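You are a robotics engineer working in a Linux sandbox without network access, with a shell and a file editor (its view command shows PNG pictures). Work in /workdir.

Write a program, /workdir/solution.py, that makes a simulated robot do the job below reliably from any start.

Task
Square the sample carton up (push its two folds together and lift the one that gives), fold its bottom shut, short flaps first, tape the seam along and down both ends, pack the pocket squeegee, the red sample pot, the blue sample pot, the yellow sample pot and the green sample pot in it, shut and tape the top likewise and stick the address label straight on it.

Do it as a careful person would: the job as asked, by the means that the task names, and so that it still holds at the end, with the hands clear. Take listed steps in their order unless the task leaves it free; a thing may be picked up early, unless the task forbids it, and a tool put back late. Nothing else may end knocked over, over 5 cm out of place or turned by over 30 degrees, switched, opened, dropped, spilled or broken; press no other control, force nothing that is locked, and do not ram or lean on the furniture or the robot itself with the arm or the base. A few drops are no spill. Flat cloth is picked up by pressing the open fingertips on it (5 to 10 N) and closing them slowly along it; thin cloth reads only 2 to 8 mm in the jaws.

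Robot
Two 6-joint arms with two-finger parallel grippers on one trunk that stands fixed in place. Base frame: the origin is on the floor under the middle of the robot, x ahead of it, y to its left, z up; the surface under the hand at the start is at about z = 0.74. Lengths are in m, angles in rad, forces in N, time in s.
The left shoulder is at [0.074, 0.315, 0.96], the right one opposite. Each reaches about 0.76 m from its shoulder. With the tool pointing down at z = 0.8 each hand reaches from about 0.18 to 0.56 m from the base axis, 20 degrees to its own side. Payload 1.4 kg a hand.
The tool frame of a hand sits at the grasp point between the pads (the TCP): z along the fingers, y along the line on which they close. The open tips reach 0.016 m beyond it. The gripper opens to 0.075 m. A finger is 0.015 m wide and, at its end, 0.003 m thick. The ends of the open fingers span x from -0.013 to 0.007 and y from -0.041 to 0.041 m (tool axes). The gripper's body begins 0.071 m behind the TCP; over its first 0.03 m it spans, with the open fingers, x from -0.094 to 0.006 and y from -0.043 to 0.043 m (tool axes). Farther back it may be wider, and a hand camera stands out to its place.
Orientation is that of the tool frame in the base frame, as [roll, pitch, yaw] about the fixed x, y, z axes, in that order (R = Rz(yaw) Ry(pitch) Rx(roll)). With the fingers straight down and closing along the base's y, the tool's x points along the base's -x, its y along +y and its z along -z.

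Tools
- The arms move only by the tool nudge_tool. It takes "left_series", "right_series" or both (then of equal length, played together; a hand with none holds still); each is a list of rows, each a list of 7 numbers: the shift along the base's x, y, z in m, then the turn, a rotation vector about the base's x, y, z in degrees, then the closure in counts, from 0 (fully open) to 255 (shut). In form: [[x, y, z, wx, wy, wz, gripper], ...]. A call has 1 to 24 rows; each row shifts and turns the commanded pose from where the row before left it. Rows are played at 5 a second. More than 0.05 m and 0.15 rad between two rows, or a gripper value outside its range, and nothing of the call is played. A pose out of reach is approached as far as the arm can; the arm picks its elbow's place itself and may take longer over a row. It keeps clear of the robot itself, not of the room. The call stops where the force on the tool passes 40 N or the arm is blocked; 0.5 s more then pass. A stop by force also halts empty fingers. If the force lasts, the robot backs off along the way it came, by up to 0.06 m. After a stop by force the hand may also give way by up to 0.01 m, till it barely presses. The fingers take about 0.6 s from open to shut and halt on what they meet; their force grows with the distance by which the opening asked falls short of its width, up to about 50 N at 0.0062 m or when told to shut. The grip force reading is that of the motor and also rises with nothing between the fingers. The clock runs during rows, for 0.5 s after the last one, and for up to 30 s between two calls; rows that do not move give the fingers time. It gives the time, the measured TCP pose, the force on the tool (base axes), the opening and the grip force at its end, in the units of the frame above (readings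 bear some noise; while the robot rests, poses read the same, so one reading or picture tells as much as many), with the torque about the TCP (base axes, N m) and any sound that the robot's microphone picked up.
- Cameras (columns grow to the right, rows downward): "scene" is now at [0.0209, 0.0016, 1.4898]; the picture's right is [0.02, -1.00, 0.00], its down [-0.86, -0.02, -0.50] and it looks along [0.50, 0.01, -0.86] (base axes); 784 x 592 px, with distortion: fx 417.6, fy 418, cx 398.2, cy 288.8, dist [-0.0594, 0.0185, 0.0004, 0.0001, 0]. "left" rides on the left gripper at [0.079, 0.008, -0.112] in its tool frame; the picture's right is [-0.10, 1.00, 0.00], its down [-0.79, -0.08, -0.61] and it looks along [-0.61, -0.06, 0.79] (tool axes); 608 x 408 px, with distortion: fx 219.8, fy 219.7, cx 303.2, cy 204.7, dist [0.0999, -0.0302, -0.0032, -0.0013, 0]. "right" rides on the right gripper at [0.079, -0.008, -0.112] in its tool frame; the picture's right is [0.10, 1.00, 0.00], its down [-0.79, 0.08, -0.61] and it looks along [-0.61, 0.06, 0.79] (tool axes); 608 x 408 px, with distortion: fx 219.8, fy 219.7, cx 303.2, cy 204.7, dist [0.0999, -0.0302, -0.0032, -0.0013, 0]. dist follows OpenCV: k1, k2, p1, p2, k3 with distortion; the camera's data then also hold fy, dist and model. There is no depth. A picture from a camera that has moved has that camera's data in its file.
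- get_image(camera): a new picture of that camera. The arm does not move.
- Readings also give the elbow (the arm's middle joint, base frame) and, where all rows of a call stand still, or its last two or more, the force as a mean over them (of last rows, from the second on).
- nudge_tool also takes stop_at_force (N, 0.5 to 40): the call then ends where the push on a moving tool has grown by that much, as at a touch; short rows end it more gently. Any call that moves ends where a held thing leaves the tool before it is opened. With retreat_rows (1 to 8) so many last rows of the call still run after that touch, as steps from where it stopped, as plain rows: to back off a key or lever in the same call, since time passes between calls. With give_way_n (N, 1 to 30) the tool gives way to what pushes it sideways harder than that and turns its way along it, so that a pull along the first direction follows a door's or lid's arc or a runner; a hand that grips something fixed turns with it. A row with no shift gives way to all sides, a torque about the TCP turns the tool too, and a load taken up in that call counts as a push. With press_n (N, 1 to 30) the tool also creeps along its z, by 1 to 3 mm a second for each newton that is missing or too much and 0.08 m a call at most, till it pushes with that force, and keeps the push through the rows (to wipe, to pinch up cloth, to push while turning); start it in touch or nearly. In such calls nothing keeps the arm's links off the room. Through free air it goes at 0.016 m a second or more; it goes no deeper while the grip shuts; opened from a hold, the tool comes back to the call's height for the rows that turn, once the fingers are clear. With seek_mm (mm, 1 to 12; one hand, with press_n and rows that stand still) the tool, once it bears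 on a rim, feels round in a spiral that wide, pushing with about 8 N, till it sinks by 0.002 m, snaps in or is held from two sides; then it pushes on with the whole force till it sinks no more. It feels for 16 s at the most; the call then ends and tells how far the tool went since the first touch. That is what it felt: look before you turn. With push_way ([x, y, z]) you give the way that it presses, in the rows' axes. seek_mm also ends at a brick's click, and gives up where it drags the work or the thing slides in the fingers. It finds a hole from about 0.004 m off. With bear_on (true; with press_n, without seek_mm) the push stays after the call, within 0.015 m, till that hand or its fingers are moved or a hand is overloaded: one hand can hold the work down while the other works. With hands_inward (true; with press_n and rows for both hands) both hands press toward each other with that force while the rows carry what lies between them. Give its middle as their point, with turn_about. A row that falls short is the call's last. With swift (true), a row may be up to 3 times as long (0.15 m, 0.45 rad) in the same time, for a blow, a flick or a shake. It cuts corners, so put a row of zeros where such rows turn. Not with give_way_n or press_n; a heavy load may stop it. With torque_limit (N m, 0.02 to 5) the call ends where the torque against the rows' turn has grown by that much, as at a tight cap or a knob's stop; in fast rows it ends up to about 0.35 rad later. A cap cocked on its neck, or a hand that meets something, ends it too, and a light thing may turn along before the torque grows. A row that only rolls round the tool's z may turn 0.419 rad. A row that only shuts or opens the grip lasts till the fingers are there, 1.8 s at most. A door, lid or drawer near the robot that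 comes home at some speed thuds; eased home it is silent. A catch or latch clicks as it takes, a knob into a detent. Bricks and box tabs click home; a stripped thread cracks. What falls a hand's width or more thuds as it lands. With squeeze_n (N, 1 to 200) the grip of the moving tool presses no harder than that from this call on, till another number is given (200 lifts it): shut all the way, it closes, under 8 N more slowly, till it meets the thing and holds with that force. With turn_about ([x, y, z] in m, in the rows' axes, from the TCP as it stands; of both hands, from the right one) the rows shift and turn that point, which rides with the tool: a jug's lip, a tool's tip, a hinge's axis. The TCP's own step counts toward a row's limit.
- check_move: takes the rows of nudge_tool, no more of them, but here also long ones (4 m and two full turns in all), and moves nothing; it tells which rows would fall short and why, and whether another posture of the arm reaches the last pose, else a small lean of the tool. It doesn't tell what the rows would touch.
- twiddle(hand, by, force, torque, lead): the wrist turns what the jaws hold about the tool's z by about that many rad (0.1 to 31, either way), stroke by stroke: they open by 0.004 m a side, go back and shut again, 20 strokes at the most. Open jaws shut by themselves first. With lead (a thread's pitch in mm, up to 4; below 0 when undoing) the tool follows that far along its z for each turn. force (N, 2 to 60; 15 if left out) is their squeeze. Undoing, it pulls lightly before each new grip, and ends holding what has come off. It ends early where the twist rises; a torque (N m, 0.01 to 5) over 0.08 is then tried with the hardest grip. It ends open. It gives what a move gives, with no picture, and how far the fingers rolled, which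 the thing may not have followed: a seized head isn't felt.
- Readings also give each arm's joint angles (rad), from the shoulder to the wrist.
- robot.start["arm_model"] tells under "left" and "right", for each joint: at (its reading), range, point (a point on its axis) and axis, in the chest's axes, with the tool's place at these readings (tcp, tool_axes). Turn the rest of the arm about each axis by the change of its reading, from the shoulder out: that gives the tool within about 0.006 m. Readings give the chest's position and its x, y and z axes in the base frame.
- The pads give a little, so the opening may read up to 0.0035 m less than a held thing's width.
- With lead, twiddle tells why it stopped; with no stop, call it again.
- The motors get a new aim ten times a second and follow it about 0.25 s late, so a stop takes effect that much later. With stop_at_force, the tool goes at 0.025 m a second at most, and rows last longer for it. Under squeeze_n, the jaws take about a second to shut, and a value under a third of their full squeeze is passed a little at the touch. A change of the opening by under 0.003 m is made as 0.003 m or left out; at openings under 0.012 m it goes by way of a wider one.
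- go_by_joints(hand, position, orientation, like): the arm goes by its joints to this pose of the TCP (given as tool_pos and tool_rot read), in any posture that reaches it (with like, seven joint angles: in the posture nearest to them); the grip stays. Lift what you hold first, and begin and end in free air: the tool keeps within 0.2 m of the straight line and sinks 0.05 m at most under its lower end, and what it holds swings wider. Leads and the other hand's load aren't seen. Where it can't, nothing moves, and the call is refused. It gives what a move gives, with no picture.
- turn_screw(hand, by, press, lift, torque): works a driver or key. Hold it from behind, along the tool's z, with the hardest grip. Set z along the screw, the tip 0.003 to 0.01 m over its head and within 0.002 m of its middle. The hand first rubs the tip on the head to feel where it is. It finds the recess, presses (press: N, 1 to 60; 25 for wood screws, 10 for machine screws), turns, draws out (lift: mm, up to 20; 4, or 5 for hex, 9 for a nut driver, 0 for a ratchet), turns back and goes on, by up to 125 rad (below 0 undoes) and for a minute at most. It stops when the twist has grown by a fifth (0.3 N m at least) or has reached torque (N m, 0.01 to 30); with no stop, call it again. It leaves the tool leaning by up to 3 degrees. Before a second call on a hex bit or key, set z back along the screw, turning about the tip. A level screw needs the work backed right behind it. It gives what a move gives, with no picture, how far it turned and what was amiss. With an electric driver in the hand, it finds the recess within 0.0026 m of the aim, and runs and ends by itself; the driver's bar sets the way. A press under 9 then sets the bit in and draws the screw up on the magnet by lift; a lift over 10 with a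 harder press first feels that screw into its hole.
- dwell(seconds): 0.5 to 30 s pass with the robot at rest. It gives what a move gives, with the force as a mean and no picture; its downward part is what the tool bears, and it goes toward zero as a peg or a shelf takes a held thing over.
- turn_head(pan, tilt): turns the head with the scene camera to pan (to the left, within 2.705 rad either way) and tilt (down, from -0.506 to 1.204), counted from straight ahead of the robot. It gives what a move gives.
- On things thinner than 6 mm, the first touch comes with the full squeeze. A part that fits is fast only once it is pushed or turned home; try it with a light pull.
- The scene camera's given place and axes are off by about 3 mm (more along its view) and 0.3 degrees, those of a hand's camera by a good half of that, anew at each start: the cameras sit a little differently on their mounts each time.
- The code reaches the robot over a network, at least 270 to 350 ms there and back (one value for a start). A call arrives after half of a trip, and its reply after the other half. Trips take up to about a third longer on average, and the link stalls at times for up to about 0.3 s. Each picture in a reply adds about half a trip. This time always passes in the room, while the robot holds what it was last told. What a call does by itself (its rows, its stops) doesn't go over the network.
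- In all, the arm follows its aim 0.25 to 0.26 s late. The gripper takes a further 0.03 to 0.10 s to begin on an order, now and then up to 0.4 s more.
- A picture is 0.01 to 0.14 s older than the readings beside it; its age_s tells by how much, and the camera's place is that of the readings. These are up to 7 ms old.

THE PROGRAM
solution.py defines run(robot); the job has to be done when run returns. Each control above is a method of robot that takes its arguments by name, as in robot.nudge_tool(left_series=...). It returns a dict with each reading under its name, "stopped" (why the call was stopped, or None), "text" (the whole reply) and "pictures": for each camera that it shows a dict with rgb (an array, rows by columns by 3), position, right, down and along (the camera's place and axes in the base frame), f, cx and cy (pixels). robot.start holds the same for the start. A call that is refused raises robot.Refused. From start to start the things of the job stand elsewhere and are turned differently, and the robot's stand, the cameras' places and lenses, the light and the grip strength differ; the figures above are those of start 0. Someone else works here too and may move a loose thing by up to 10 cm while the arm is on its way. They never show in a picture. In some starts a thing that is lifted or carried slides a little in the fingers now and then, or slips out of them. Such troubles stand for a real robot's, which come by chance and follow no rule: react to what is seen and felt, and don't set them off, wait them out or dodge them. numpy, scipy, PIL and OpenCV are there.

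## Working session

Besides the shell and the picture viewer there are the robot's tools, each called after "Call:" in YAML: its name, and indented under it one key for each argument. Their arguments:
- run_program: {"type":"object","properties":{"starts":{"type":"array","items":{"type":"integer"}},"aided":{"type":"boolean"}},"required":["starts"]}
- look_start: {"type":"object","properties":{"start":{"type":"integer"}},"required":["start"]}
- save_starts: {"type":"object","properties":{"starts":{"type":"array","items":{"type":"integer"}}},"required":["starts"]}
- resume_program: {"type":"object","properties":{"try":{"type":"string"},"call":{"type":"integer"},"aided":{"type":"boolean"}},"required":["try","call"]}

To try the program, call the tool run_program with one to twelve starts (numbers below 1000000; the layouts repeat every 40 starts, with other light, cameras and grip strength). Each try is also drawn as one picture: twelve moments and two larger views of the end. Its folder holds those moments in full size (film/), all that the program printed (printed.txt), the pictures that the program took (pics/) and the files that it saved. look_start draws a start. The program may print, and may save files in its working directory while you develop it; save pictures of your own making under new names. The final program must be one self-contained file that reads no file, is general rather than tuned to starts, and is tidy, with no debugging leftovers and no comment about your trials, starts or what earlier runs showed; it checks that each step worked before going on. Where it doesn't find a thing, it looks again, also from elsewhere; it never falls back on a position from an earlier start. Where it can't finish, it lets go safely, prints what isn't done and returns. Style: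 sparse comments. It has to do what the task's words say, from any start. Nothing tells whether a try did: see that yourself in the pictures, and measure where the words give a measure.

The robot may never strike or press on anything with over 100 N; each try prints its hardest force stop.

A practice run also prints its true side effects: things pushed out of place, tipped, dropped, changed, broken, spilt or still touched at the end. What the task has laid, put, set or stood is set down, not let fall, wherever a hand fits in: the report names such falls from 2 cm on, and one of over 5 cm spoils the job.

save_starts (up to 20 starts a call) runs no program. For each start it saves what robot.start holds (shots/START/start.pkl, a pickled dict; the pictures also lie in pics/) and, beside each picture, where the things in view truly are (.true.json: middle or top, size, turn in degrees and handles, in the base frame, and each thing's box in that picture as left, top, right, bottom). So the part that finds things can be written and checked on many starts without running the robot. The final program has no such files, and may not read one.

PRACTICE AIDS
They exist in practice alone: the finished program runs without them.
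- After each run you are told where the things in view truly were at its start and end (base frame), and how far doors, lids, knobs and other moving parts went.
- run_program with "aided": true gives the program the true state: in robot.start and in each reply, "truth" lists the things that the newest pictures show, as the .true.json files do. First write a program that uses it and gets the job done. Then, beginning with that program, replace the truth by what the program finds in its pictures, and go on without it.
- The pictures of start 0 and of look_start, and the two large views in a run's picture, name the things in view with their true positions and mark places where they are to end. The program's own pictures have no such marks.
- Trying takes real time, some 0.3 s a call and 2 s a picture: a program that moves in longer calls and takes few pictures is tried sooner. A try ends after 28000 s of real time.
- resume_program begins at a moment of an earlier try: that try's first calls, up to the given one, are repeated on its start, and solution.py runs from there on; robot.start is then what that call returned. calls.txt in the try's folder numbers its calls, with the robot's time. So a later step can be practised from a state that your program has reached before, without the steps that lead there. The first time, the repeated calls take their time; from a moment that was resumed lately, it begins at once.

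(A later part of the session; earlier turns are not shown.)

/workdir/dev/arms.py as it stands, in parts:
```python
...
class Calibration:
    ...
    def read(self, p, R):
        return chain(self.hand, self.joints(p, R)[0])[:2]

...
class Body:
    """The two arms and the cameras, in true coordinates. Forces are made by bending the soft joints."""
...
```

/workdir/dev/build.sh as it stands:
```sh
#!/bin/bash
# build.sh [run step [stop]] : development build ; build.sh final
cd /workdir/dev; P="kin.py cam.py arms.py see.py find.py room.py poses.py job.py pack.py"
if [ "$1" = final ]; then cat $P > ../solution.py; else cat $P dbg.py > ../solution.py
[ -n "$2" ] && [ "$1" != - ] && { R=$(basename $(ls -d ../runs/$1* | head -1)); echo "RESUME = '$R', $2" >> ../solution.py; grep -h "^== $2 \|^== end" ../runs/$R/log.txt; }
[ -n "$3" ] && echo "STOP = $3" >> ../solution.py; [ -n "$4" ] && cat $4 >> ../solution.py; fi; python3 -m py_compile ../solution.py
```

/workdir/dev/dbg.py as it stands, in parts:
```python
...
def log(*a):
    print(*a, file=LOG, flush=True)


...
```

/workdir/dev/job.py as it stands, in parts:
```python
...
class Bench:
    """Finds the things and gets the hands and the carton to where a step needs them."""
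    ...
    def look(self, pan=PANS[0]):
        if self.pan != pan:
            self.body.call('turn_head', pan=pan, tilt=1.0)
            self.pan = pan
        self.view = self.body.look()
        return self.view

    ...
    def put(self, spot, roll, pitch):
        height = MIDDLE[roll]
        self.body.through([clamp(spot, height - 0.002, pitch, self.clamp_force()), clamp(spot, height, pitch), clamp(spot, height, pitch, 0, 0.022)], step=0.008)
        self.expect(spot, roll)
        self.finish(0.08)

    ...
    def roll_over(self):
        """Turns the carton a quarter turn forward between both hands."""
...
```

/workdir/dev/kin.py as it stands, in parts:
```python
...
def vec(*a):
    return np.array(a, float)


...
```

```bash
cd /workdir/dev && cat find.py; cat lg.sh st.py; cat ov.py
```

```text
POTS = {'red': 2, 'blue': 221, 'yellow': 52, 'green': 135}
HALF_L, HALF_W, FLAP = 0.107, 0.0765, 0.075
MIDDLE = {0: 0.0785, 90: 0.126, 180: 0.0785, 270: 0.0528}


def turns(axis, deg):
    return Rotation.from_rotvec(np.radians(np.reshape(deg, (-1, 1))) * axis).as_matrix()


def box_edges(half, least=0.02):
    steps, edges = np.linspace(-0.85, 0.85, 6), []
    for k in np.flatnonzero(2 * vec(*half) > least):
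        for a, b in ((-1, -1), (-1, 1), (1, -1), (1, 1)):
            edges.append(np.roll(np.c_[steps, np.full(6, a), np.full(6, b)], k, axis=1) * half)
    return np.array(edges)


def ring_edges(radius):
    a = np.linspace(0, 2 * PI, 48, endpoint=False).reshape(8, 6)
    return radius * np.stack([np.cos(a), np.sin(a), 0 * a], -1)


class Shape:
    """Boxes, upright drums and level rings that stand on the table at x, y and a turn in degrees; a fourth number raises them."""

    def __init__(self, boxes=(), drums=(), rings=()):
        self.centres = np.array([part[0] for part in (*boxes, *drums, *rings)], float)
        self.solids = [(vec(*half), 0.0) for _, half in boxes] + [(vec(r, r, h), r) for _, r, h in drums]
        self.edges = [box_edges(half) for _, half in boxes] + [np.zeros((0, 6, 3))] * len(drums) + [ring_edges(r) for _, r in rings]

    def local(self, x):
        return np.broadcast_to(self.centres, (len(x), *self.centres.shape)), np.broadcast_to(np.eye(3), (len(x), len(self.centres), 3, 3))

    def varied(self, x, changes):
        return x + changes

    def parts(self, x):
        (p, R), turn = self.local(x), turns(Z, x[:, 2])
        return np.c_[x[:, :2], TABLE + x[:, -1] * (x.shape[1] == 4)][:, None] + p @ turn.transpose(0, 2, 1), turn[:, None] @ R

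    def blocks(self, x):
        p, R = self.parts(np.array([x], float))
        return [(p[0, i], R[0, i], *solid) for i, solid in enumerate(self.solids)]

    def points(self, x, chosen=None):
        p, R = self.parts(x)
        local = np.concatenate(self.edges)
        part = np.concatenate([np.full(len(e), i) for i, e in enumerate(self.edges)])
        if chosen is not None:
            local, part = local[chosen], part[chosen]
        return p[:, part, None] + local @ R[:, part].transpose(0, 1, 3, 2)


class Carton(Shape):
    """The carton rolled forward by 0 (top flaps away), 90 (bottom up), 180 or 270 degrees (top up).
    After x, y and turn come the angle of its walls and the folds of the near, right, far and left flap at its open end."""

    def __init__(self, roll):
        self.roll = roll
        self.solids = [(vec(*half), 0.0) for w, h, f in 2 * [(0.105, 0.0505, 0.1005), (0.075, 0.0465, 0.071)]
                       for half in ((w, h, 0.002), (f, FLAP / 2, 0.002), (f, FLAP / 2, 0.002))]
        self.edges = [box_edges(half) for half, _ in self.solids]

    def varied(self, x, changes):
        """The upper wall of the lying tube, which shows best, stays put while the others lean."""
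        y = x + changes
        if not self.roll:
            y[:, :2] += 0.075 * (np.cos(np.radians(x[..., 3])) - np.cos(np.radians(y[:, 3])))[:, None] * turns(Z, y[:, 2])[:, :2, 0]
        return y

    def local(self, x):
        n, shear = len(x), x[:, 3]
        p, R, corner = [], [], np.zeros((n, 3))
        for i in range(4):
            wall = turns(-Y, i // 2 * 180 + i % 2 * shear)
            w, h, _ = self.solids[3 * i][0]
            middle = corner + wall @ vec(w, 0, -0.0017)
            corner = corner + wall @ vec(2 * w, 0, 0)
            p.append(middle), R.append(wall)
            for end in (-1, 1):
                shut = end == -1 and self.roll > 90
                fold = np.full(n, 90.0) if shut else x[:, 4 + (i if self.roll < 270 else (2 - i) % 4)] * ((end == -1) == (self.roll <= 90))
                flap = wall @ turns(X, end * fold)
                p.append(middle + wall @ vec(0, end * h, 0) + flap @ vec(0, end * FLAP / 2, 0)), R.append(flap)
        p, R = np.stack(p, 1), np.stack(R, 1)
        p = p - p[:, ::3].mean(1, keepdims=True)
        roll = rot(-X, self.roll)
        height = MIDDLE[self.roll] if self.roll else 0.0037 + 0.075 * np.sin(np.radians(shear))[:, None, None]
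        return p @ roll.T + height * Z, roll @ R


MOUTH = Carton(0)
MOUTH.edges = [e[(e[:, :, 1] < -0.036).all(1) & (i % 3 == 1)] for i, e in enumerate(MOUTH.edges)]
POT = Shape(drums=[((0, 0, 0.025), 0.027, 0.0208)], rings=[((0, 0, 0.046), 0.027)])
SQUEEGEE = Shape([((0, 0.011, 0.015), (0.045, 0.016, 0.011)), ((0, -0.016, 0.015), (0.045, 0.011, 0.003))])
TRAY = Shape([((0, 0, 0.011), (0.085, 0.125, 0.001))])
FEEDER = Shape([((0, 0.026, 0.037), (0.06, 0.059, 0.037)), ((0, 0, 0.075), (0.038, 0.057, 0.0003))])
GUN = Shape([((-0.092, -0.017, 0.027), (0.062, 0.012, 0.014))], [((0.036, 0.009, 0.027), 0.053, 0.0265), ((0.128, -0.04, 0.027), 0.026, 0.0265)],
            [((0.036, 0.009, 0.055), 0.037), ((0.036, 0.009, 0.054), 0.053)])


def in_sight(view, points, blocks):
    seen = (points - view.p) @ view.R[:, 2] > 0.03
    for centre, R, half, rounding in blocks:
        start, d = (points - centre) @ R, (view.p - points) @ R + 1e-9
        t = np.stack([(s * np.maximum(half - 0.0004 - vec(0.2, 0.2, 0) * rounding, 1e-4) - start) / d for s in (-1, 1)])
        seen &= (t.min(0).max(-1) > t.max(0).min(-1)) | (t.max(0).min(-1) < 0)
    return seen


def slopes(view, blur):
    """Gradients of the colours, relative to the brightness around; none on the robot or where the backdrop has the same."""
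    if view.free is None:
        view.free = 1 - robot_mask(view).astype(np.float32)
    if blur not in view.slopes:
        picture = view.rgb.astype(np.float32)
        scale = blur * view.free / (cv2.GaussianBlur(picture.mean(2), (0, 0), 3 * blur + 2) + 20)
        smooth = cv2.GaussianBlur(picture, (0, 0), blur)
        found = [g * scale[..., None] for g in np.gradient(smooth, axis=(1, 0))]
        if view.backdrop:
            middle = vec(0.5, -0.1, TABLE)
            shift = np.c_[np.eye(2), view.project(middle) - view.backdrop.project(middle)]
            fresh = [g - cv2.warpAffine(old, shift, (view.w, view.h)) for g, old in zip(found, slopes(view.backdrop, blur))]
            before, after = (cv2.GaussianBlur((gx * gx + gy * gy).sum(2), (0, 0), blur)[..., None] for gx, gy in (found, fresh))
            found = [np.where(after < before, new, g) for g, new in zip(found, fresh)]
        view.slopes[blur] = found
    return view.slopes[blur]


def backdrop(view, flat):
    """The picture with the flat carton blanked out."""
    view.free = 1 - robot_mask(view).astype(np.float32)
    hull = cv2.convexHull(view.project(Carton(0).points(flat[None]).reshape(-1, 3)).astype(np.int32))
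    cv2.polylines(view.free, [hull], True, 0, 15)
    cv2.fillConvexPoly(view.free, hull, 0)
    view.slopes = {}
    return view


def edge_strength(view, points, seen, blur):
    px = view.project(points).astype(np.float32)
    t = np.gradient(px, axis=-2)
    t *= seen[..., None] / (np.linalg.norm(t, axis=-1, keepdims=True) + 1e-6)
    flat = px.reshape(len(px), -1, 2)
    gx, gy = (cv2.remap(g, flat, None, cv2.INTER_LINEAR).reshape(*px.shape[:-1], 3) for g in slopes(view, blur))
    return np.linalg.norm((gx * t[..., 1:] - gy * t[..., :1]).sum(-2), axis=-1) / np.maximum(seen.sum(-1), 1)


def fit(view, shape, guess, span, others=(), count=1200):
    """The shape's numbers within span of the guess that best explain the picture's edges, and the share found."""
    rng, best, span = np.random.default_rng(0), vec(*guess), vec(*span)
    x = shape.varied(best, span * rng.uniform(-1, 1, (count, len(span))))
    spread = span * 1.5 / count ** (1 / max(3, np.count_nonzero(span)))
    for _ in range(9):
        points = shape.points(best[None])[0]
        seen = in_sight(view, points, shape.blocks(best) + list(others))
        chosen = seen.sum(1) > 2
        if not chosen.any():
            return best, 0.0
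        px = view.project(points[chosen])
        pixels = np.linalg.norm(view.project(shape.points(best[None] + spread * (np.arange(len(span)) < 3), chosen)[0]) - px, axis=-1).mean()
        blur = min((0.8, 1.3, 2.0, 3.0, 4.5), key=lambda b: abs(b - 0.6 * pixels))
        weight = seen[chosen].mean(1) * np.sqrt(np.linalg.norm(px[:, 0] - px[:, -1], axis=1))
        strength = np.concatenate([edge_strength(view, shape.points(part, chosen), seen[chosen], blur) for part in np.array_split(x, len(x) // 1200 + 1)])
        order = np.argsort(-(np.log1p(strength / 0.05) @ weight))
        best, found = x[order[0]], np.tanh(strength[order[0]] / 0.05)
        changed = (rng.random((400, len(span))) < 0.7) & (np.arange(400) % 20 > 0)[:, None]
        x = shape.varied(np.repeat(x[order[:20]], 20, axis=0), spread * rng.normal(size=changed.shape) * changed)
        spread = spread * 0.68
    free = view.sample(shape.points(best[None], chosen)[0], view.free).mean(1)
    return best, float(found @ weight / max(free @ weight, 0.5 * weight.sum()))


def edge_pixels(view, shape, x, others):
    points, lines = shape.points(x[None])[0], np.zeros((view.h, view.w), np.uint8)
    for px, seen in zip(np.round(8 * view.project(points)).astype(np.int32), in_sight(view, points, shape.blocks(x) + others)):
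        if seen.sum() > 1:
            cv2.polylines(lines, [px[seen]], False, 1, 2, shift=3)
    return lines > 0


def ridges(view):
    """The pixels of a picture's thin edges, how clear they are, and twice the angle of their normals."""
    gx, gy = slopes(view, 0.8)
    size, tensor = np.sqrt((gx * gx + gy * gy).sum(2)), ((2 * gx * gy).sum(2), (gx * gx - gy * gy).sum(2))
    thin = cv2.Canny(*((3000 * size * f(np.arctan2(*tensor) / 2)).astype(np.int16) for f in (np.cos, np.sin)), 60, 60, L2gradient=True) > 0
    twice = np.arctan2(*(cv2.GaussianBlur(t, (0, 0), 1.5)[thin] for t in tensor))
    return np.argwhere(thin)[:, ::-1], np.clip(25 * size[thin] - 0.5, 0, 1), twice


def explained(view, shape, x, others):
    """How much of the picture's edges lies on the shape's, less a share for the length of these."""
    (pixels, weight, twice), points = ridges(view), shape.points(x[None])[0]
    on = np.zeros(len(pixels), bool)
    for px, seen in zip(view.project(points), in_sight(view, points, shape.blocks(x) + others)):
        if seen.sum() > 1:
            a, b = px[seen][[0, -1]]
            angle = np.arctan2(*(b - a)[::-1])
            near = (abs((pixels - (a + b) / 2) @ _rz(angle)[:2, :2]) < (np.linalg.norm(b - a) / 2, 2)).all(1)
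            on |= near & (np.cos(twice - 2 * angle) < -0.85)
    return weight[on].sum() - 0.027 * (edge_pixels(view, shape, x, others) * view.free).sum()


def still_there(before, view, shape, x):
    """The share of a shape's edges in an earlier picture that shows again where the robot does not hide it."""
    old, new = np.array(slopes(before, 1.3)), np.array(slopes(view, 1.3))
    lines = edge_pixels(before, shape, x, []) & (view.free > 0)
    return (old * new)[:, lines].sum() / ((old * old)[:, lines].sum() + 1e-9)


def top_view(view, z, cell=0.002):
    """Points of a level plane, with the hue, saturation and value seen there."""
    grid = np.stack(np.meshgrid(np.arange(0.1, 0.9, cell), np.arange(-0.85, 0.7, cell), [z], indexing='ij'), -1)[:, :, 0]
    slopes(view, 1.3)
    colour = view.sample(grid, cv2.GaussianBlur(view.rgb, (0, 0), 0.8) * view.free[..., None] / 255)
    colour *= ((grid - view.p) @ view.R[:, 2] > 0.45 * np.linalg.norm(grid - view.p, axis=-1))[..., None]
    return (grid, *cv2.split(cv2.cvtColor(colour, cv2.COLOR_RGB2HSV)))


def patches(grid, mask, least):
    """The points of each connected patch of at least that many cells, the largest first."""
    count, label, stats, _ = cv2.connectedComponentsWithStats(cv2.morphologyEx(mask.astype(np.uint8), cv2.MORPH_OPEN, np.ones((3, 3))))
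    return [grid[label == i][:, :2] for i in np.argsort(-stats[:, 4]) if i and stats[i, 4] >= least]


def near_hue(hue, middle, within):
    return abs((hue - middle + 180) % 360 - 180) < within


def heading(d):
    return np.degrees(np.arctan2(d[1], d[0]))


def long_way(points):
    return np.linalg.eigh(np.cov(points.T))[1][:, 1]


def surest(fits, least):
    x, share = max(fits, key=lambda f: f[1], default=(None, 0))
    return x if share > least else None


def find_pot(view, colour, avoid=lambda p: False):
    grid, hue, sat, val = top_view(view, TABLE + 0.046)
    if colour == 'yellow':
        mask = near_hue(hue, 54, 12) & (sat > np.where(val > 0.93, 0.2, 0.42))
    else:
        mask = near_hue(hue, POTS[colour], 12 if colour == 'red' else 24) & (sat > np.where(val > 0.85, 0.13, 0.28))
    mask &= (val > 0.2) & (grid[..., 1] > -0.22)
    lid, fits = mask | (val > 0.96), []
    for patch in patches(grid, mask, 90):
        if np.ptp(patch @ long_way(patch)) < 0.11 and not avoid(patch.mean(0)):
            ahead = unit(patch.mean(0) - view.p[:2])
            for beyond, span in ((0, 0.034), (0.004, 0.008), (0.016, 0.008)):
                x, share = fit(view, POT, (*patch.mean(0) + beyond * ahead, 0), (span, span, 0), count=600)
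                away = np.linalg.norm(grid[..., :2] - x[:2], axis=-1)
                fits.append((x, share * lid[away < 0.024].mean() ** 2 * min(1.0, mask[away < 0.045].sum() / 150)))
    return surest(fits, 0.55)


def find_squeegee(view, pots=(), avoid=lambda p: False):
    """Looks for the yellow blade; where glare bleaches it, for the outline."""
    grid, hue, sat, val = top_view(view, TABLE + 0.018)
    yellow, others = near_hue(hue, 48, 13) & (val > 0.35), [b for x in pots for b in POT.blocks(x)]

    def strips(*masks):
        for patch in (patch for mask in masks for patch in patches(grid, mask & (grid[..., 1] > -0.22), 200)):
            d = long_way(patch)
            length, width = np.ptp(patch @ d), np.ptp(patch @ vec(-d[1], d[0]))
            if 0.06 < length < 0.11 and width < 0.7 * length:
                yield from ((*patch.mean(0) + 0.011 * s * vec(-d[1], d[0]), heading(s * d)) for s in (-1, 1))

    def judged(guess):
        x, share = fit(view, SQUEEGEE, guess, (0.016, 0.016, 9), others, 500)
        tops = (view.sample(c + np.linspace(-0.03, 0.03, 7)[None, :, None] * R[:, 0] + half[2] * Z) for c, R, half, _ in SQUEEGEE.blocks(x))
        wood, blade = (cv2.cvtColor(top / np.float32(255), cv2.COLOR_RGB2HSV)[0].mean(0) for top in tops)
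        if blade[1] > wood[1] + 0.08 and wood[2] > 0.7 * blade[2] and near_hue(wood[0], 40, 22) and near_hue(blade[0], 52, 15):
            return x, share
        return x, (share - 0.24) * (min(wood[2], blade[2]) > 0.93)
    beside_pots = [(*np.mean(pots, 0)[:2] - 0.12 * rot(Z, turn)[:2, 1], turn) for turn in range(0, 360, 12) if pots]
    for guesses in (strips(*(yellow & (sat > level) for level in (0.36, 0.5, 0.62))), strips(yellow & (sat > 0.1) & (val > 0.93), val > 0.97), beside_pots):
        x = surest([judged(guess) for guess in guesses if not avoid(guess[:2])], 0.5)
        if x is not None:
            return x
    return None


def find_label(view):
    grid, hue, sat, val = top_view(view, TABLE + 0.075)
    ground = cv2.morphologyEx(val, cv2.MORPH_OPEN, np.ones((61, 61)))
    mask = cv2.morphologyEx(((sat < 0.2) & (val > 1.7 * ground + 0.1)).astype(np.uint8), cv2.MORPH_CLOSE, np.ones((7, 7)))
    fits = []
    for patch in patches(grid, mask * (grid[..., 1] < -0.2), 1100):
        middle, size, turn = cv2.minAreaRect(patch.astype(np.float32))
        if 0.055 < min(size) < 0.11 and 0.08 < max(size) < 0.15:
            fits.append(fit(view, FEEDER, (*middle, (turn + 90 * (size[0] > size[1])) % 180 - 180), (0.012, 0.012, 6), count=500))
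    return surest(fits, 0.6)


def find_gun(view):
    grid, hue, sat, val = top_view(view, TABLE + 0.04)
    red = patches(grid, near_hue(hue, 2, 12) & (sat > 0.45) & (val > 0.1) & (grid[..., 1] < -0.2), 250)
    fits = []
    for handle in red:
        d = long_way(handle)
        for hub in red:
            way = hub.mean(0) - handle.mean(0)
            if np.ptp(handle @ d) > 0.08 and 0.09 < abs(way @ d) < 0.18 and np.ptp(hub @ long_way(hub)) < 0.095:
                yaw = heading(d * np.sign(way @ d))
                guess = 0.5 * (hub.mean(0) + handle.mean(0)) + (rot(Z, yaw) @ vec(0.028, 0.004, 0))[:2]
                fits.append(fit(view, GUN, (*guess, yaw), (0.025, 0.025, 10)))
    return surest(fits, 0.6)


def find_tray(view, squeegee, pots):
    middle, turn = np.mean([x[:2] for x in (squeegee, *pots)], axis=0), squeegee[2]
    others = [b for x in pots for b in POT.blocks(x)]
    return surest([fit(view, TRAY, (*middle, turn), (0.035, 0.035, 12), others)], 0.4)


def find_poster(view):
    """The two ends of the poster's foot."""
    grid, hue, sat, val = top_view(view, TABLE + 0.004)
    pale = cv2.morphologyEx(((sat < 0.2) & (val > 0.27)).astype(np.uint8), cv2.MORPH_CLOSE, np.ones((5, 5)))
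    found = patches(grid, pale * (grid[..., 0] > 0.45) * (abs(grid[..., 1] + 0.13) < 0.37), 4000)
    if not found:
        return None
    foot = np.array([found[0][found[0][:, 1] == y].min(0) for y in np.unique(found[0][:, 1])])
    lines = [np.polyfit(foot[[i, i + 30], 1], foot[[i, i + 30], 0], 1) for i in range(len(foot) - 30)]
    on = max((abs(np.polyval(l, foot[:, 1]) - foot[:, 0]) < 0.004 for l in lines if abs(l[0]) < 0.6), key=np.sum, default=np.zeros(1))
    if on.sum() < 90:
        return None
    ends = foot[on, 1][[0, -1]]
    return np.c_[np.polyval(np.polyfit(foot[on, 1], foot[on, 0], 1), ends), ends]


def find_table_edge(view):
    """The least x at which the table is seen to be."""
    grid, hue, sat, val = top_view(view, TABLE)
    wood = (near_hue(hue, 30, 14) & (sat > 0.22))[:, abs(grid[0, :, 1]) < 0.35]
    share = wood.sum(1) / np.maximum((val > 0)[:, abs(grid[0, :, 1]) < 0.35].sum(1), 60)
    return grid[np.argmax(np.convolve(share > 0.55, np.ones(12), 'valid') == 12), 0, 0]


def taped_share(view, a, b, across):
    """How much of a line on the carton differs in colour from the card beside it, without being a dark gap."""
    colours = np.log(cv2.GaussianBlur(view.rgb.astype(np.float32), (0, 0), 0.8) + 10)
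    strip, card = (view.sample(np.linspace(a, b, 10)[:, None] + np.outer(offsets, across), colours).mean(1) for offsets in ((-0.012, 0, 0.012), (-0.045, 0.045)))
    d = strip - card
    return np.mean((np.linalg.norm(d, axis=1) > 0.07) & ((d.mean(1) > -0.12) | (d[:, 0] - d[:, 2] > 0.2)))


def paper_share(view, middle, along, across):
    """How much of a rectangle with these half sides shows white paper."""
    steps = np.linspace(-1, 1, 11)
    colour = view.sample(middle + steps[:, None, None] * along + steps[:, None] * across, cv2.dilate(view.rgb, np.ones((3, 3))))
    _, sat, val = cv2.split(cv2.cvtColor(colour / np.float32(255), cv2.COLOR_RGB2HSV))
    return np.mean((sat < 0.2) & (val > 0.45))
#!/bin/bash
# lg.sh run_start first_step last_step : compact log
awk -v a=$2 -v b=${3:-$2} '/^== [0-9]/{s=$2+0} s>=a&&s<=b' /workdir/runs/$1/log.txt | sed 's/see_carton/see/; s/ real [0-9]*//; s/ b[wb]=9[0-9]//g; s/ [Flr]b=\(89\|90\|91\)//g; s/\[ */[/g; s/  */ /g; s/ nudge_tool//; s/ hand out of reach, approached as far as the arm can//' | cut -c1-${W:-150}
from p1 import *
def state(run,i):
    j=Job(FakeRobot()); b=j.body
    d,cal,n,truth,more,things,room=pickle.load(open(glob.glob(f'/workdir/runs/{run}*/state_{i}.pkl')[0],'rb'))
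    bd=more.pop('backdrops'); j.__dict__.update(more)
    for p in bd: v=View.__new__(View); v.__dict__.update(bd[p]); j.backdrops[p]=v
    j.room.edge=room['edge']; j.room.fixed=j.room.fixed[:2]+room['fixed'][2:]
    b.cal={h:Calibration(h,x) for h,x in cal.items()}
    j.things.update({k:(SHAPES[k] if r is None else Carton(r),x) for k,(r,x) in things.items()}); j.truth=truth
    return j
def why(j,h,pose,width=0.,load=NOTHING):
    balls=np.concatenate(arm_beads(h,pose,width,load)); out={'joint':.1*j.body.margin(h,pose)}
    for name,bl in [('slab',j.room.fixed[:2]),('poster',j.room.fixed[2:])]+[(k,s.blocks(x)) for k,(s,x) in j.things.items() if k!='carton']:
        if bl:
            B=Blocks(bl); c=B.clearance(balls)
            if c<.03: out[f'{name}{int(np.argmin([B.clearance(b[None]) for b in balls]))-len(balls)}']=c
    return ' '.join(f'{k}:{v*1000:.0f}' for k,v in out.items() if v<.03)
from dv import *
# ov.py run n... : crops round the carton with the expected model
from f2 import draw
ims=[]
for n in sys.argv[2:]:
    v=lv(sys.argv[1],int(n)); r,x=v.things['carton']
    im=draw(v,Carton(r),x,2,130,100) if v.name=='scene' else cv2.resize(v.rgb[::-1,::-1,::-1],(520,349),interpolation=cv2.INTER_AREA)
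    cv2.putText(im,n,(3,14),0,0.5,(0,255,255),1); ims.append(im)
sheet('b',ims,min(3,len(ims)))
```

```bash
cd /workdir/dev && set -f; W=130 ./lg.sh 071_start58 1 2 | tail -16; grep -n "roll_over" ../runs/071_start58/trace.txt | cut -c1-210 | head -14
```

```text
 ** #176 TROUBLE the carton is not as it should be see<attempt
 #178 see [348 37 -69.4 90.7 0 0 0 0] 0.47 NOT FOUND | T lw=93
 #180 see [357 32 -80.5 90.7 0 0 0 0] 0.41 NOT FOUND | T lw=93
 #182 see [339 26 -76.3 90.7 0 0 0 0] 0.43 NOT FOUND | T lw=93
 ** #182 TROUBLE the carton is not as it should be see<attempt
Traceback (most recent call last):
 File "solution.py", line 2571, in run
 job.attempt(step)
 ~~~~~~~~~~~^^^^^^
 File "solution.py", line 2368, in attempt
 self.see(**self.loose)
 ~~~~~~~~~~~~~~~^^^^^^^^^^^^^^
 File "solution.py", line 1528, in see
 raise Trouble('the carton is not as it should be')
<run_path>.Trouble: the carton is not as it should be

115:#148 nudge_tool play begin<take<roll_over t=366 
116:#149 nudge_tool play begin<take<roll_over t=372 | l [399  60 903] lag [ 5 -1  2] 1d F [1 0 1] w0 | r [ 361 -213  900] lag [ 1  0 -1] 0d F [ 4 -1  0] w0 
120:#154 nudge_tool play take<roll_over<roll_to t=379 | l [391  40 821] lag [-1 -1  1] 1d F [2 5 0] w0 | r [ 363 -194  820] lag [ 0 -1  0] 1d F [ 0 -6  0] w0 
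121:#155 nudge_tool play roll_over<roll_to<attempt t=385 | l [404  87 917] lag [-20 -23  31] 48d F [-2  0 -2] w0 | r [ 402 -115  915] lag [-11  10  28] 49d F [-5 -1 -1] w0 
122:#156 nudge_tool play roll_over<roll_to<attempt t=388 | l [421  89 908] lag [ -3 -21  21] 5d F [-5  0  2] w0 | r [ 417 -105  907] lag [ 4 21 21] 6d F [-8  1  4] w0 
123:#157 nudge_tool play put<roll_over<roll_to t=391 | l [419 122 906] lag [ -6 -10  28] 5d F [-5 -1  5] w0 | r [ 417 -145  875] lag [ 5  2 -3] 1d F [-10   1   0] w0 
```

```bash
cd /workdir/dev && set -f; W=130 ./lg.sh 071_start46 1 3 | tail -14; grep -n "roll_over" ../runs/071_start46/trace.txt | cut -c1-210 | head -24
```

```text
 arranged [391 -197 -91.8] need 12 stand 30 clamp 67
 #84 see [389 -198 -92.0 6.5 0 0 0 0] 0.82 | T [392 -198 752] -91.9 bw=174
 #108 see [394 -157 -92.8 64.4 0 0 0 0] 0.90 | T [398 -156 811] -92.6 bw=116
 #131 look [404 -85 796] -93.5 bw=45 lw=135 rw=135
 #136 see [389 -152 -93.3 93.3 0 0 0 0] 0.93 | T [392 -152 818] 90.0 bw=87 rw=93
 #147 look [392 -161 818] -95.7 lw=86
 #152 see [389 -156 -93.0 89.6 0 0 0 0] 0.92 | T [392 -156 818] -90.0
== 2 turn it bottom up call 152 t=374
 arranged [389 -156 -93.0] need 21 stand 30 clamp 67
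 #165 see [452 -61 -89.8 89.6 0 0 0 0] 0.67 | T rw=78
== 3 fold the short bottom flaps call 165 t=410
 arranged [452 -61 -89.8] need 24 stand 39 clamp 79
 #174 look [457 -62 866] 12.8 bb=-8 bw=86 lb=75 lw=94 rb=143
 #179 see [454 -73 -77.3 89.6 0 91 0 108] 0.66 | T rb=87
120:#153 nudge_tool play begin<take<roll_over t=383 
121:#154 nudge_tool play begin<take<roll_over t=388 | l [385 -20 901] lag [ 0 -1  0] 0d F [1 0 2] w0 | r [ 371 -296  904] lag [ 1 -3  3] 0d F [-1 -1  1] w0 
125:#159 nudge_tool play take<roll_over<roll_to t=395 | l [385 -38 823] lag [2 0 2] 1d F [-1  9  1] w0 | r [ 370 -274  821] lag [-1 -1  0] 1d F [-1 -5  1] w0 
126:#160 nudge_tool play roll_over<roll_to<attempt t=399 | l [401  57 908] lag [-10  -1  22] 44d F [ 4  4 -1] w0 | r [ 408 -180  901] lag [-4 -3 15] 44d F [-6 -6 -2] w0 
127:#161 nudge_tool play roll_over<roll_to<attempt t=402 | l [409  56 893] lag [-2 -2  6] 0d F [-4  6  1] w0 | r [ 418 -179  878] lag [ 6 -1 -8] 2d F [-4 -6  2] w0 
128:#162 nudge_tool play put<roll_over<roll_to t=405 | l [412  76 876] lag [ 0 -4 -2] 0d F [-4  0  0] w0 | r [ 414 -198  865] lag [  3   2 -13] 1d F [-8  2  1] w0 
```

```bash
cd /workdir/dev && set -f; W=130 ./lg.sh 071_start58 1 2 | head -16; sed -n 115,124p ../runs/071_start58/trace.txt | cut -c1-200; ls ../runs/071_start58/v | sed -n 24,40p | tr '\n' ' '
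```

```text
== 1 square the carton call 44 t=105
 #64 see [394 -122 -95.8 2.0 0 0 0 0] 1.06 | T bw=178
 arranged [394 -122 -95.8] need 12 stand 31 clamp 62
 #82 see [392 -120 -96.3 7.3 0 0 0 0] 0.86 | T bw=172
 #105 see [393 -75 -96.9 65.6 0 0 0 0] 0.87 | T [394 -76 812] -97.2 bw=115 rw=65
 #128 look [406 -5 796] -97.3 bw=45 lw=135 rw=135
 #133 see [390 -75 -97.0 92.6 0 0 0 0] 0.89 | T rw=93
 #142 look lw=88
 #147 see [389 -77 -97.0 90.7 0 0 0 0] 0.89 | T rw=91
== 2 turn it bottom up call 147 t=358
 arranged [389 -77 -97.0] need 10 stand 29 clamp 53
 #160 see [348 37 -69.4 90.7 0 0 0 0] 0.46 NOT FOUND | T lw=93
 #162 see [358 32 -80.1 90.7 0 0 0 0] 0.41 NOT FOUND | T lw=93
 #164 see [332 26 -81.7 90.7 0 0 0 0] 0.39 NOT FOUND | T lw=93
 ** #164 TROUBLE the carton is not as it should be see<finish<put<roll_over<roll_to<attempt
 #166 see [348 38 -69.3 90.7 0 0 0 0] 0.46 NOT FOUND | T lw=93
#148 nudge_tool play begin<take<roll_over t=366 
#149 nudge_tool play begin<take<roll_over t=372 | l [399  60 903] lag [ 5 -1  2] 1d F [1 0 1] w0 | r [ 361 -213  900] lag [ 1  0 -1] 0d F [ 4 -1  0] w0 
#151 nudge_tool play descend<begin<take t=374 | l [395  60 821] lag [ 1 -1  0] 0d F [-2  2  3] w0 | r [ 359 -212  821] lag [-1  0  1] 0d F [-2 -1  5] w0 
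#152 nudge_tool play descend<begin<take t=375 | l [396  60 821] lag [ 2 -1  0] 0d F [-1  1  0] w0 | r [ 360 -212  821] lag [0 0 1] 0d F [1 0 1] w0 
#153 nudge_tool play descend<begin<take t=376 | l [395  60 821] lag [ 1 -1  0] 0d F [1 0 0] w0 | r [ 360 -212  821] lag [0 0 1] 0d F [ 0 -1  1] w0 
#154 nudge_tool play take<roll_over<roll_to t=379 | l [391  40 821] lag [-1 -1  1] 1d F [2 5 0] w0 | r [ 363 -194  820] lag [ 0 -1  0] 1d F [ 0 -6  0] w0 
#155 nudge_tool play roll_over<roll_to<attempt t=385 | l [404  87 917] lag [-20 -23  31] 48d F [-2  0 -2] w0 | r [ 402 -115  915] lag [-11  10  28] 49d F [-5 -1 -1] w0 
#156 nudge_tool play roll_over<roll_to<attempt t=388 | l [421  89 908] lag [ -3 -21  21] 5d F [-5  0  2] w0 | r [ 417 -105  907] lag [ 4 21 21] 6d F [-8  1  4] w0 
#157 nudge_tool play put<roll_over<roll_to t=391 | l [419 122 906] lag [ -6 -10  28] 5d F [-5 -1  5] w0 | r [ 417 -145  875] lag [ 5  2 -3] 1d F [-10   1   0] w0 
#158 nudge_tool play rise<finish<put t=393 | l [425 130 958] lag [ 1 -2 -1] 1d F [-7  1 -2] w0 | r [ 410 -146  956] lag [ 0  1 -2] 0d F [ 8 -1  0] w0 
0067_scene.pkl 0082_scene.pkl 0085_scene.pkl 0105_scene.pkl 0108_scene.pkl 0128_scene.pkl 0133_scene.pkl 0136_scene.pkl 0142_scene.pkl 0147_scene.pkl 0150_scene.pkl 0160_scene.pkl 0162_scene.pkl 0164_scene.pkl 0166_scene.pkl 0168_scene.pkl 0170_scene.pkl 
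```

```bash
cd /workdir/dev && cat > e_roll.py <<'EOF'
_through = Body.through
def _thr(b, stations, **o):
    if len(stations) == 13:
        for k in range(0, 8, 1):
            _through(b, stations[k:k + 1], **o); JOB.look()
        raise SystemError
    _through(b, stations, **o)
Body.through = _thr
EOF
./build.sh 071_start58 2 3 e_roll.py
```

```text
== 2 turn it bottom up call 147 t=358 real 435
```

Call:
resume_program:
  try: "071_start58"
  call: 147
  aided: true

```text
start 58: the program ran to its end; ended at 390 s after 23 calls; force stops 0; side effects: parcel right is still touched; parcel left is still touched; picture: runs/072_start58/film.png
truly, at the start (base frame, m): sample carton middle [0.478, -0.077, 0.742], turned -103.0 degrees; pocket squeegee middle [0.681, 0.254, 0.755], turned 97.0 degrees; sample carton inside top [0.435, -0.067, 0.818], turned -103.0 degrees; red sample pot middle [0.606, 0.206, 0.765], turned 82.0 degrees; blue sample pot middle [0.599, 0.291, 0.765], turned 91.0 degrees; yellow sample pot middle [0.521, 0.199, 0.765], turned 100.0 degrees; green sample pot middle [0.515, 0.285, 0.765], turned 109.0 degrees; address label middle [0.579, -0.381, 0.815], turned -92.0 degrees; sample carton right bottom flap middle [0.354, -0.233, 0.744], turned to -0.0 degrees (shut 90.0, open 0.0); red tape gun middle [0.485, -0.557, 0.769], turned 6.0 degrees; sample carton right wall middle [0.436, -0.252, 0.744], turned to 2.0 degrees (shut 90.0, open 0.0); sample carton back bottom flap middle [0.357, -0.202, 0.751], turned to 0.0 degrees (shut 90.0, open 0.0); sample carton back wall middle [0.443, -0.223, 0.751], turned to 178.0 degrees (shut 90.0, open 0.0); sample carton right top flap middle [0.519, -0.272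, 0.744], turned to -0.0 degrees (shut 90.0, open 0.0); label feeder middle [0.605, -0.382, 0.777], turned -92.0 degrees; sample carton back top flap middle [0.53, -0.244, 0.751], turned to 0.0 degrees (shut 90.0, open 0.0)
truly, at the end (base frame, m): sample carton middle [0.358, -0.002, 0.856], turned -89.0 degrees; pocket squeegee middle [0.681, 0.254, 0.755], turned 97.0 degrees; sample carton inside top [0.389, -0.001, 0.939], turned -89.0 degrees; blue sample pot middle [0.599, 0.291, 0.765], turned 91.0 degrees; yellow sample pot middle [0.521, 0.199, 0.765], turned 100.0 degrees; green sample pot middle [0.515, 0.285, 0.765], turned 109.0 degrees; address label middle [0.579, -0.381, 0.815], turned -92.0 degrees; sample carton right wall middle [0.42, -0.115, 0.904], turned to 83.7 degrees (shut 90.0, open 0.0); sample carton left wall middle [0.415, 0.098, 0.905], turned to 83.7 degrees (shut 90.0, open 0.0); sample carton right bottom flap middle [0.366, -0.117, 0.97], turned to -0.0 degrees (shut 90.0, open 0.0); sample carton left bottom flap middle [0.361, 0.097, 0.971], turned to 0.0 degrees (shut 90.0, open 0.0); sample carton left top flap middle [0.468, 0.099, 0.839], turned to 0.9 degrees (shut 90.0, open 0.0); sample carton right top flap middle [0.473, -0.114, 0.838], turned to 0.0 degrees (shut 90.0, open 0.0); sample carton back wall middle [0.477, -0.015, 0.953], turned to 96.3 degrees (shut 90.0, open 0.0); sample carton back bottom flap middle [0.421, -0.017, 1.022], turned to 0.0 degrees (shut 90.0, open 0.0); sample carton front bottom flap middle [0.302, -0.003, 0.925], turned to 0.0 degrees (shut 90.0, open 0.0)
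truly, parts that move: sample carton right bottom flap turns from 90 (shut) to 0 (open) degrees: -0 at the start, -0 to -0 on the way, -0 at the end; sample carton right wall turns from 90 (shut) to 0 (open) degrees: 2 at the start, 2 to 135 on the way, 83.7 at the end; sample carton back bottom flap turns from 90 (shut) to 0 (open) degrees: 0 at the start, 0 to 0 on the way, 0 at the end; sample carton back wall turns from 90 (shut) to 0 (open) degrees: 178 at the start, 45 to 178 on the way, 96.3 at the end; sample carton right top flap turns from 90 (shut) to 0 (open) degrees: -0 at the start, -0 to -0 on the way, 0 at the end; sample carton back top flap turns from 90 (shut) to 0 (open) degrees: 0 at the start, 0 to 0 on the way, 0 at the end; sample carton front bottom flap turns from 90 (shut) to 0 (open) degrees: 0 at the start, 0 to 0.1 on the way, 0 at the end; sample carton left bottom flap turns from 90 (shut) to 0 (open) degrees: 0 at the start, 0 to 0 on the way, 0 at the end
```

```bash
cd /workdir/dev && grep "roll_over" ../runs/072_start58/trace.txt | cut -c1-200 | sed 's/nudge_tool play //; s/roll_over<roll_to<attempt//' | tail -9; grep look ../runs/072_start58/log.txt
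```

```text
#154 take<roll_over<roll_to t=375 | l [394  41 823] lag [3 0 2] 1d F [0 7 0] w0 | r [ 363 -192  820] lag [ 0  0 -1] 1d F [-2 -7  0] w0 
#155  t=377 | l [391  41 836] lag [ 0  0 -5] 1d F [ 1  6 -4] w0 | r [ 365 -192  841] lag [2 1 1] 1d F [ 0 -6 -4] w0 
#157  t=378 | l [391  52 849] lag [-4  0 -8] 1d F [ 1  4 -6] w0 | r [ 370 -181  857] lag [1 0 0] 1d F [-1 -5 -3] w0 
#159  t=380 | l [394  65 864] lag [-4  0 -8] 1d F [ 2  5 -4] w0 | r [ 379 -169  871] lag [ 3  1 -1] 1d F [-4 -5  0] w0 
#161  t=382 | l [399  74 878] lag [-4 -1 -7] 2d F [-2  4 -3] w0 | r [ 386 -159  884] lag [ 3 -1 -1] 1d F [ 0 -4 -4] w0 
#163  t=384 | l [404  86 894] lag [-3 -1 -2] 1d F [-2  5 -2] w0 | r [ 393 -148  897] lag [3 0 1] 1d F [-4 -6 -2] w0 
#165  t=385 | l [407  98 903] lag [-3 -1 -2] 1d F [-5  6 -1] w0 | r [ 401 -136  905] lag [4 0 0] 1d F [-4 -6 -2] w0 
#167  t=387 | l [412 109 911] lag [-3 -1  0] 1d F [-4  5 -1] w0 | r [ 409 -125  910] lag [ 4  0 -1] 1d F [-3 -5 -1] w0 
#169  t=389 | l [413 111 913] lag [-4  0 -2] 1d F [-4  5 -1] w0 | r [ 409 -123  912] lag [ 4  2 -3] 1d F [-5 -5 -1] w0 
  #156 look [390 -78 835] -95.6 bw=94 lw=86 rw=86
  #158 look [392 -66 849] -94.0 bw=96 lw=84 rw=84
  #160 look [396 -55 863] -92.4 bw=96 lw=84 rw=84
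  #162 look [402 -44 875] -91.6 bw=96 lw=84 rw=84
  #164 look [408 -33 890] -90.8 bw=96 lw=84 rw=84
  #166 look [412 -21 897] -89.7 bw=96 lw=84 rw=84
  #168 look [418 -10 903] -88.9 bw=96 lw=84 rw=84
  #170 look [418  -8 905] -88.7 bw=96 lw=84 rw=84
    return ([('look round', self.take_stock), ('square the carton', self.square_up), ('turn it bottom up', lambda: self.roll_to(90))]
```

```bash
cd /workdir/dev && cat > e_roll.py <<'EOF'
_through = Body.through
def _thr(b, stations, **o):
    if len(stations) == 13:
        _through(b, stations[:3], **o); JOB.look()
        _through(b, stations[3:6], **o); JOB.look()
        raise SystemError
    _through(b, stations, **o)
Body.through = _thr
EOF
./build.sh 071_start58 2 3 e_roll.py; grep -E "^ *15[45]" ../runs/071_start58/calls.txt | cut -c1-600
```

```text
== 2 turn it bottom up call 147 t=358 real 435
154 379.1 s nudge_tool
155 385.0 s nudge_tool
```

Call:
resume_program:
  try: "071_start58"
  call: 147
  aided: true

```text
start 58: the program ran to its end; ended at 379 s after 11 calls; force stops 0; side effects: parcel right is still touched; parcel left is still touched; picture: runs/073_start58/film.png
truly, at the start (base frame, m): sample carton middle [0.478, -0.077, 0.742], turned -103.0 degrees; pocket squeegee middle [0.681, 0.254, 0.755], turned 97.0 degrees; sample carton inside top [0.435, -0.067, 0.818], turned -103.0 degrees; red sample pot middle [0.606, 0.206, 0.765], turned 82.0 degrees; blue sample pot middle [0.599, 0.291, 0.765], turned 91.0 degrees; yellow sample pot middle [0.521, 0.199, 0.765], turned 100.0 degrees; green sample pot middle [0.515, 0.285, 0.765], turned 109.0 degrees; address label middle [0.579, -0.381, 0.815], turned -92.0 degrees; sample carton right bottom flap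 middle [0.354, -0.233, 0.744], turned to -0.0 degrees (shut 90.0, open 0.0); red tape gun middle [0.485, -0.557, 0.769], turned 6.0 degrees; sample carton right wall middle [0.436, -0.252, 0.744], turned to 2.0 degrees (shut 90.0, open 0.0); sample carton back bottom flap middle [0.357, -0.202, 0.751], turned to 0.0 degrees (shut 90.0, open 0.0); sample carton back wall middle [0.443, -0.223, 0.751], turned to 178.0 degrees (shut 90.0, open 0.0); sample carton right top flap middle [0.519, -0.272, 0.744], turned to -0.0 degrees (shut 90.0, open 0.0); label feeder middle [0.605, -0.382, 0.777], turned -92.0 degrees; sample carton back top flap middle [0.53, -0.244, 0.751], turned to 0.0 degrees (shut 90.0, open 0.0)
truly, at the end (base frame, m): sample carton middle [0.365, -0.016, 0.835], turned -90.0 degrees; pocket squeegee middle [0.681, 0.254, 0.755], turned 97.0 degrees; sample carton inside top [0.376, -0.014, 0.924], turned -90.0 degrees; red sample pot middle [0.606, 0.206, 0.765], turned 82.0 degrees; blue sample pot middle [0.599, 0.291, 0.765], turned 91.0 degrees; yellow sample pot middle [0.521, 0.199, 0.765], turned 100.0 degrees; green sample pot middle [0.515, 0.285, 0.765], turned 109.0 degrees; address label middle [0.579, -0.381, 0.815], turned -92.0 degrees; sample carton right wall middle [0.411, -0.129, 0.9], turned to 84.3 degrees (shut 90.0, open 0.0); sample carton left wall middle [0.412, 0.085, 0.894], turned to 84.3 degrees (shut 90.0, open 0.0); sample carton left bottom flap middle [0.344, 0.087, 0.945], turned to 0.0 degrees (shut 90.0, open 0.0); sample carton right bottom flap middle [0.343, -0.127, 0.951], turned to -0.0 degrees (shut 90.0, open 0.0); sample carton right top flap middle [0.478, -0.131, 0.848], turned to 0.0 degrees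 (shut 90.0, open 0.0); sample carton left top flap middle [0.479, 0.082, 0.842], turned to 0.9 degrees (shut 90.0, open 0.0); sample carton back wall middle [0.457, -0.028, 0.958], turned to 95.7 degrees (shut 90.0, open 0.0); sample carton back bottom flap middle [0.386, -0.026, 1.011], turned to 0.0 degrees (shut 90.0, open 0.0)
truly, parts that move: sample carton right bottom flap turns from 90 (shut) to 0 (open) degrees: -0 at the start, -0 to -0 on the way, -0 at the end; sample carton right wall turns from 90 (shut) to 0 (open) degrees: 2 at the start, 2 to 90.9 on the way, 84.3 at the end; sample carton back bottom flap turns from 90 (shut) to 0 (open) degrees: 0 at the start, 0 to 0 on the way, 0 at the end; sample carton back wall turns from 90 (shut) to 0 (open) degrees: 178 at the start, 89.1 to 178 on the way, 95.7 at the end; sample carton right top flap turns from 90 (shut) to 0 (open) degrees: -0 at the start, -0 to -0 on the way, 0 at the end; sample carton back top flap turns from 90 (shut) to 0 (open) degrees: 0 at the start, 0 to 0 on the way, 0 at the end; sample carton left wall turns from 90 (shut) to 0 (open) degrees: 90.9 at the start, 84.3 to 90.9 on the way, 84.3 at the end; sample carton left bottom flap turns from 90 (shut) to 0 (open) degrees: 0 at the start, 0 to 0 on the way, 0 at the end
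```

```bash
cd /workdir/dev && grep "roll_over" ../runs/073_start58/trace.txt | cut -c1-200 | sed 's/nudge_tool play //; s/roll_over<roll_to<attempt//' | tail -3; grep " look" ../runs/073_start58/log.txt
```

```text
#154 take<roll_over<roll_to t=373 | l [391  40 823] lag [ 0 -1  2] 1d F [1 6 0] w0 | r [ 362 -194  821] lag [ 0 -1  0] 0d F [-1 -7  2] w0 
#155  t=376 | l [393  63 864] lag [-6 -1 -8] 2d F [-1  4 -5] w0 | r [ 376 -171  872] lag [ 0 -1  0] 0d F [ 0 -5 -2] w0 
#157  t=379 | l [405  97 903] lag [-5 -2 -2] 1d F [2 3 0] w0 | r [ 398 -137  907] lag [ 1 -1  2] 1d F [ 4 -6 -1] w0 
  #156 look [396 -56 862] -93.2 bw=96 lw=84 rw=84
  #158 look [412 -22 897] -90.3 bw=96 lw=84 rw=84
```

```bash
cd /workdir/runs && for d in 06[0-9]_start* 07[01]_start*; do [ -f $d/trace.txt ] || continue; a=$(awk '/^== 2 /{s=1} /^== 3 /{s=0} s&&/see_carton/{l=$0} END{print l}' $d/log.txt | sed 's/see_carton//; s/ 0 0 0 0//'); b=$(grep "put<roll_over" $d/trace.txt | head -1 | python3 -c "
import sys,re
l=sys.stdin.read(); m=re.findall(r'[lr] \[([^\]]*)\] lag \[([^\]]*)\]',l)
if m:
  p=[list(map(int,a.split())) for a,_ in m]; print((p[0][0]+p[1][0])//2,(p[0][1]+p[1][1])//2)"); [ -n "$b" ] && echo "${d/_start/:} $b $a" | cut -c1-90; done | sed 's/  */ /g'
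```

```text
060:16 410 -57 
067:16 413 -60 #207 [415 -60 -90.7 90.2] 0.75 | T rw=88
067:2 369 -40 #172 [368 -39 -91.4 90.6] 0.75 | T rw=86
067:5 420 -8 #222 [425 -3 -91.9 91.3] 0.67 | T rw=86
067:8 435 -71 #201 [440 -73 -93.1 90.3] 0.70 | T rw=89
068:1 370 -40 #216 [372 -38 -87.8 88.9] 0.72 | T rw=86
068:12 368 -40 #192 [365 -41 -91.5 91.5] 0.74 | T rw=91
068:13 413 -57 #438 [414 -60 -91.1 90.4] 0.78 | T rw=91
068:2 368 -40 #168 [370 -40 -92.3 91.1] 0.79 | T rw=88
068:25 412 -60 #161 [410 -61 -91.0 91.1] 0.79 | T rw=89
068:33 370 -41 #202 [372 -41 -90.2 90.1] 0.75 | T rw=89
068:5 420 -8 #193 [424 -3 -92.0 90.7] 0.67 | T rw=86
070:43 420 -3 #165 [421 -4 -92.3 90.9] 0.73 | T 
070:44 411 -41 #224 [415 -42 -91.0 91.5] 0.73 | T rw=87
070:49 412 -60 #170 [418 -60 -92.3 91.1] 0.75 | T rw=87
070:50 413 -61 #193 [417 -60 -89.7 89.3] 0.84 | T rw=88
070:51 369 -40 #160 [365 -41 -89.9 89.6] 0.79 | T rw=89
070:53 414 -59 #189 [416 -60 -91.5 91.5] 0.73 | T rw=90
070:54 411 -57 #166 [418 -60 -90.8 90.1] 0.73 | T rw=92
070:55 367 -88 #257 [368 -92 -91.2 90.1] 0.79 | T rw=91
070:57 412 -60 #177 [417 -60 -89.6 90.2] 0.72 | T rw=87
071:40 411 -61 #228 [409 -63 -90.5 89.7] 0.77 | T rw=90
071:46 413 -61 #165 [452 -61 -89.8 89.6] 0.67 | T rw=78
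071:47 411 -59 #215 [412 -59 -87.4 88.8] 0.78 | T rw=85
071:49 412 -61 #186 [419 -60 -92.6 91.4] 0.72 | T rw=86
071:50 412 -60 #174 [416 -62 -89.5 90.3] 0.80 | T rw=88
071:55 368 -88 #162 [369 -90 -91.0 91.0] 0.75 | T rw=91
071:58 418 -12 File "solution.py", line 1528, in 
071:60 412 -61 #228 [416 -62 -90.5 90.2] 0.78 | T rw=90
071:61 367 -39 #164 [372 -37 -91.3 90.1] 0.72 | T rw=89
071:62 440 -17 #199 [448 -17 -92.7 89.5] 0.75 | T 
071:63 368 -41 #226 [369 -40 -89.6 89.5] 0.75 | T rw=90
```

```bash
cd /workdir/dev && cat > e_roll.py <<'EOF'
_through = Body.through
class Again(Exception): pass
def pitch_of(v):
    T = v.truth
    for s in ('left', 'right', 'back'):
        a, b = T.get(f'sample carton {s} wall'), T.get(f'sample carton {s} bottom flap')
        if a and b:
            d = vec(*b['centre']) - vec(*a['centre']); return round(float(np.degrees(np.arctan2(d[2], -d[0]))))
def _thr(b, stations, **o):
    if len(stations) == 13:
        _through(b, stations, **o); log('   pitch', pitch_of(JOB.look()))
        _through(b, stations[::-1], step=0.012, turn=0.05); JOB.look()
        raise Again
    _through(b, stations, **o)
Body.through = _thr
_take = Bench.take
def _tk(job, *a):
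    job.taken = _take(job, *a); return job.taken
Bench.take = _tk
def _roll_to(job, roll):
    for k in range(6):
        try: job.roll_over()
        except Again: job.put(job.taken[0][:3], 0, job.taken[1])
Bench.roll_to = _roll_to
EOF
./build.sh 071_start46 2 3 e_roll.py
```

```text
== 2 turn it bottom up call 152 t=374 real 518
```

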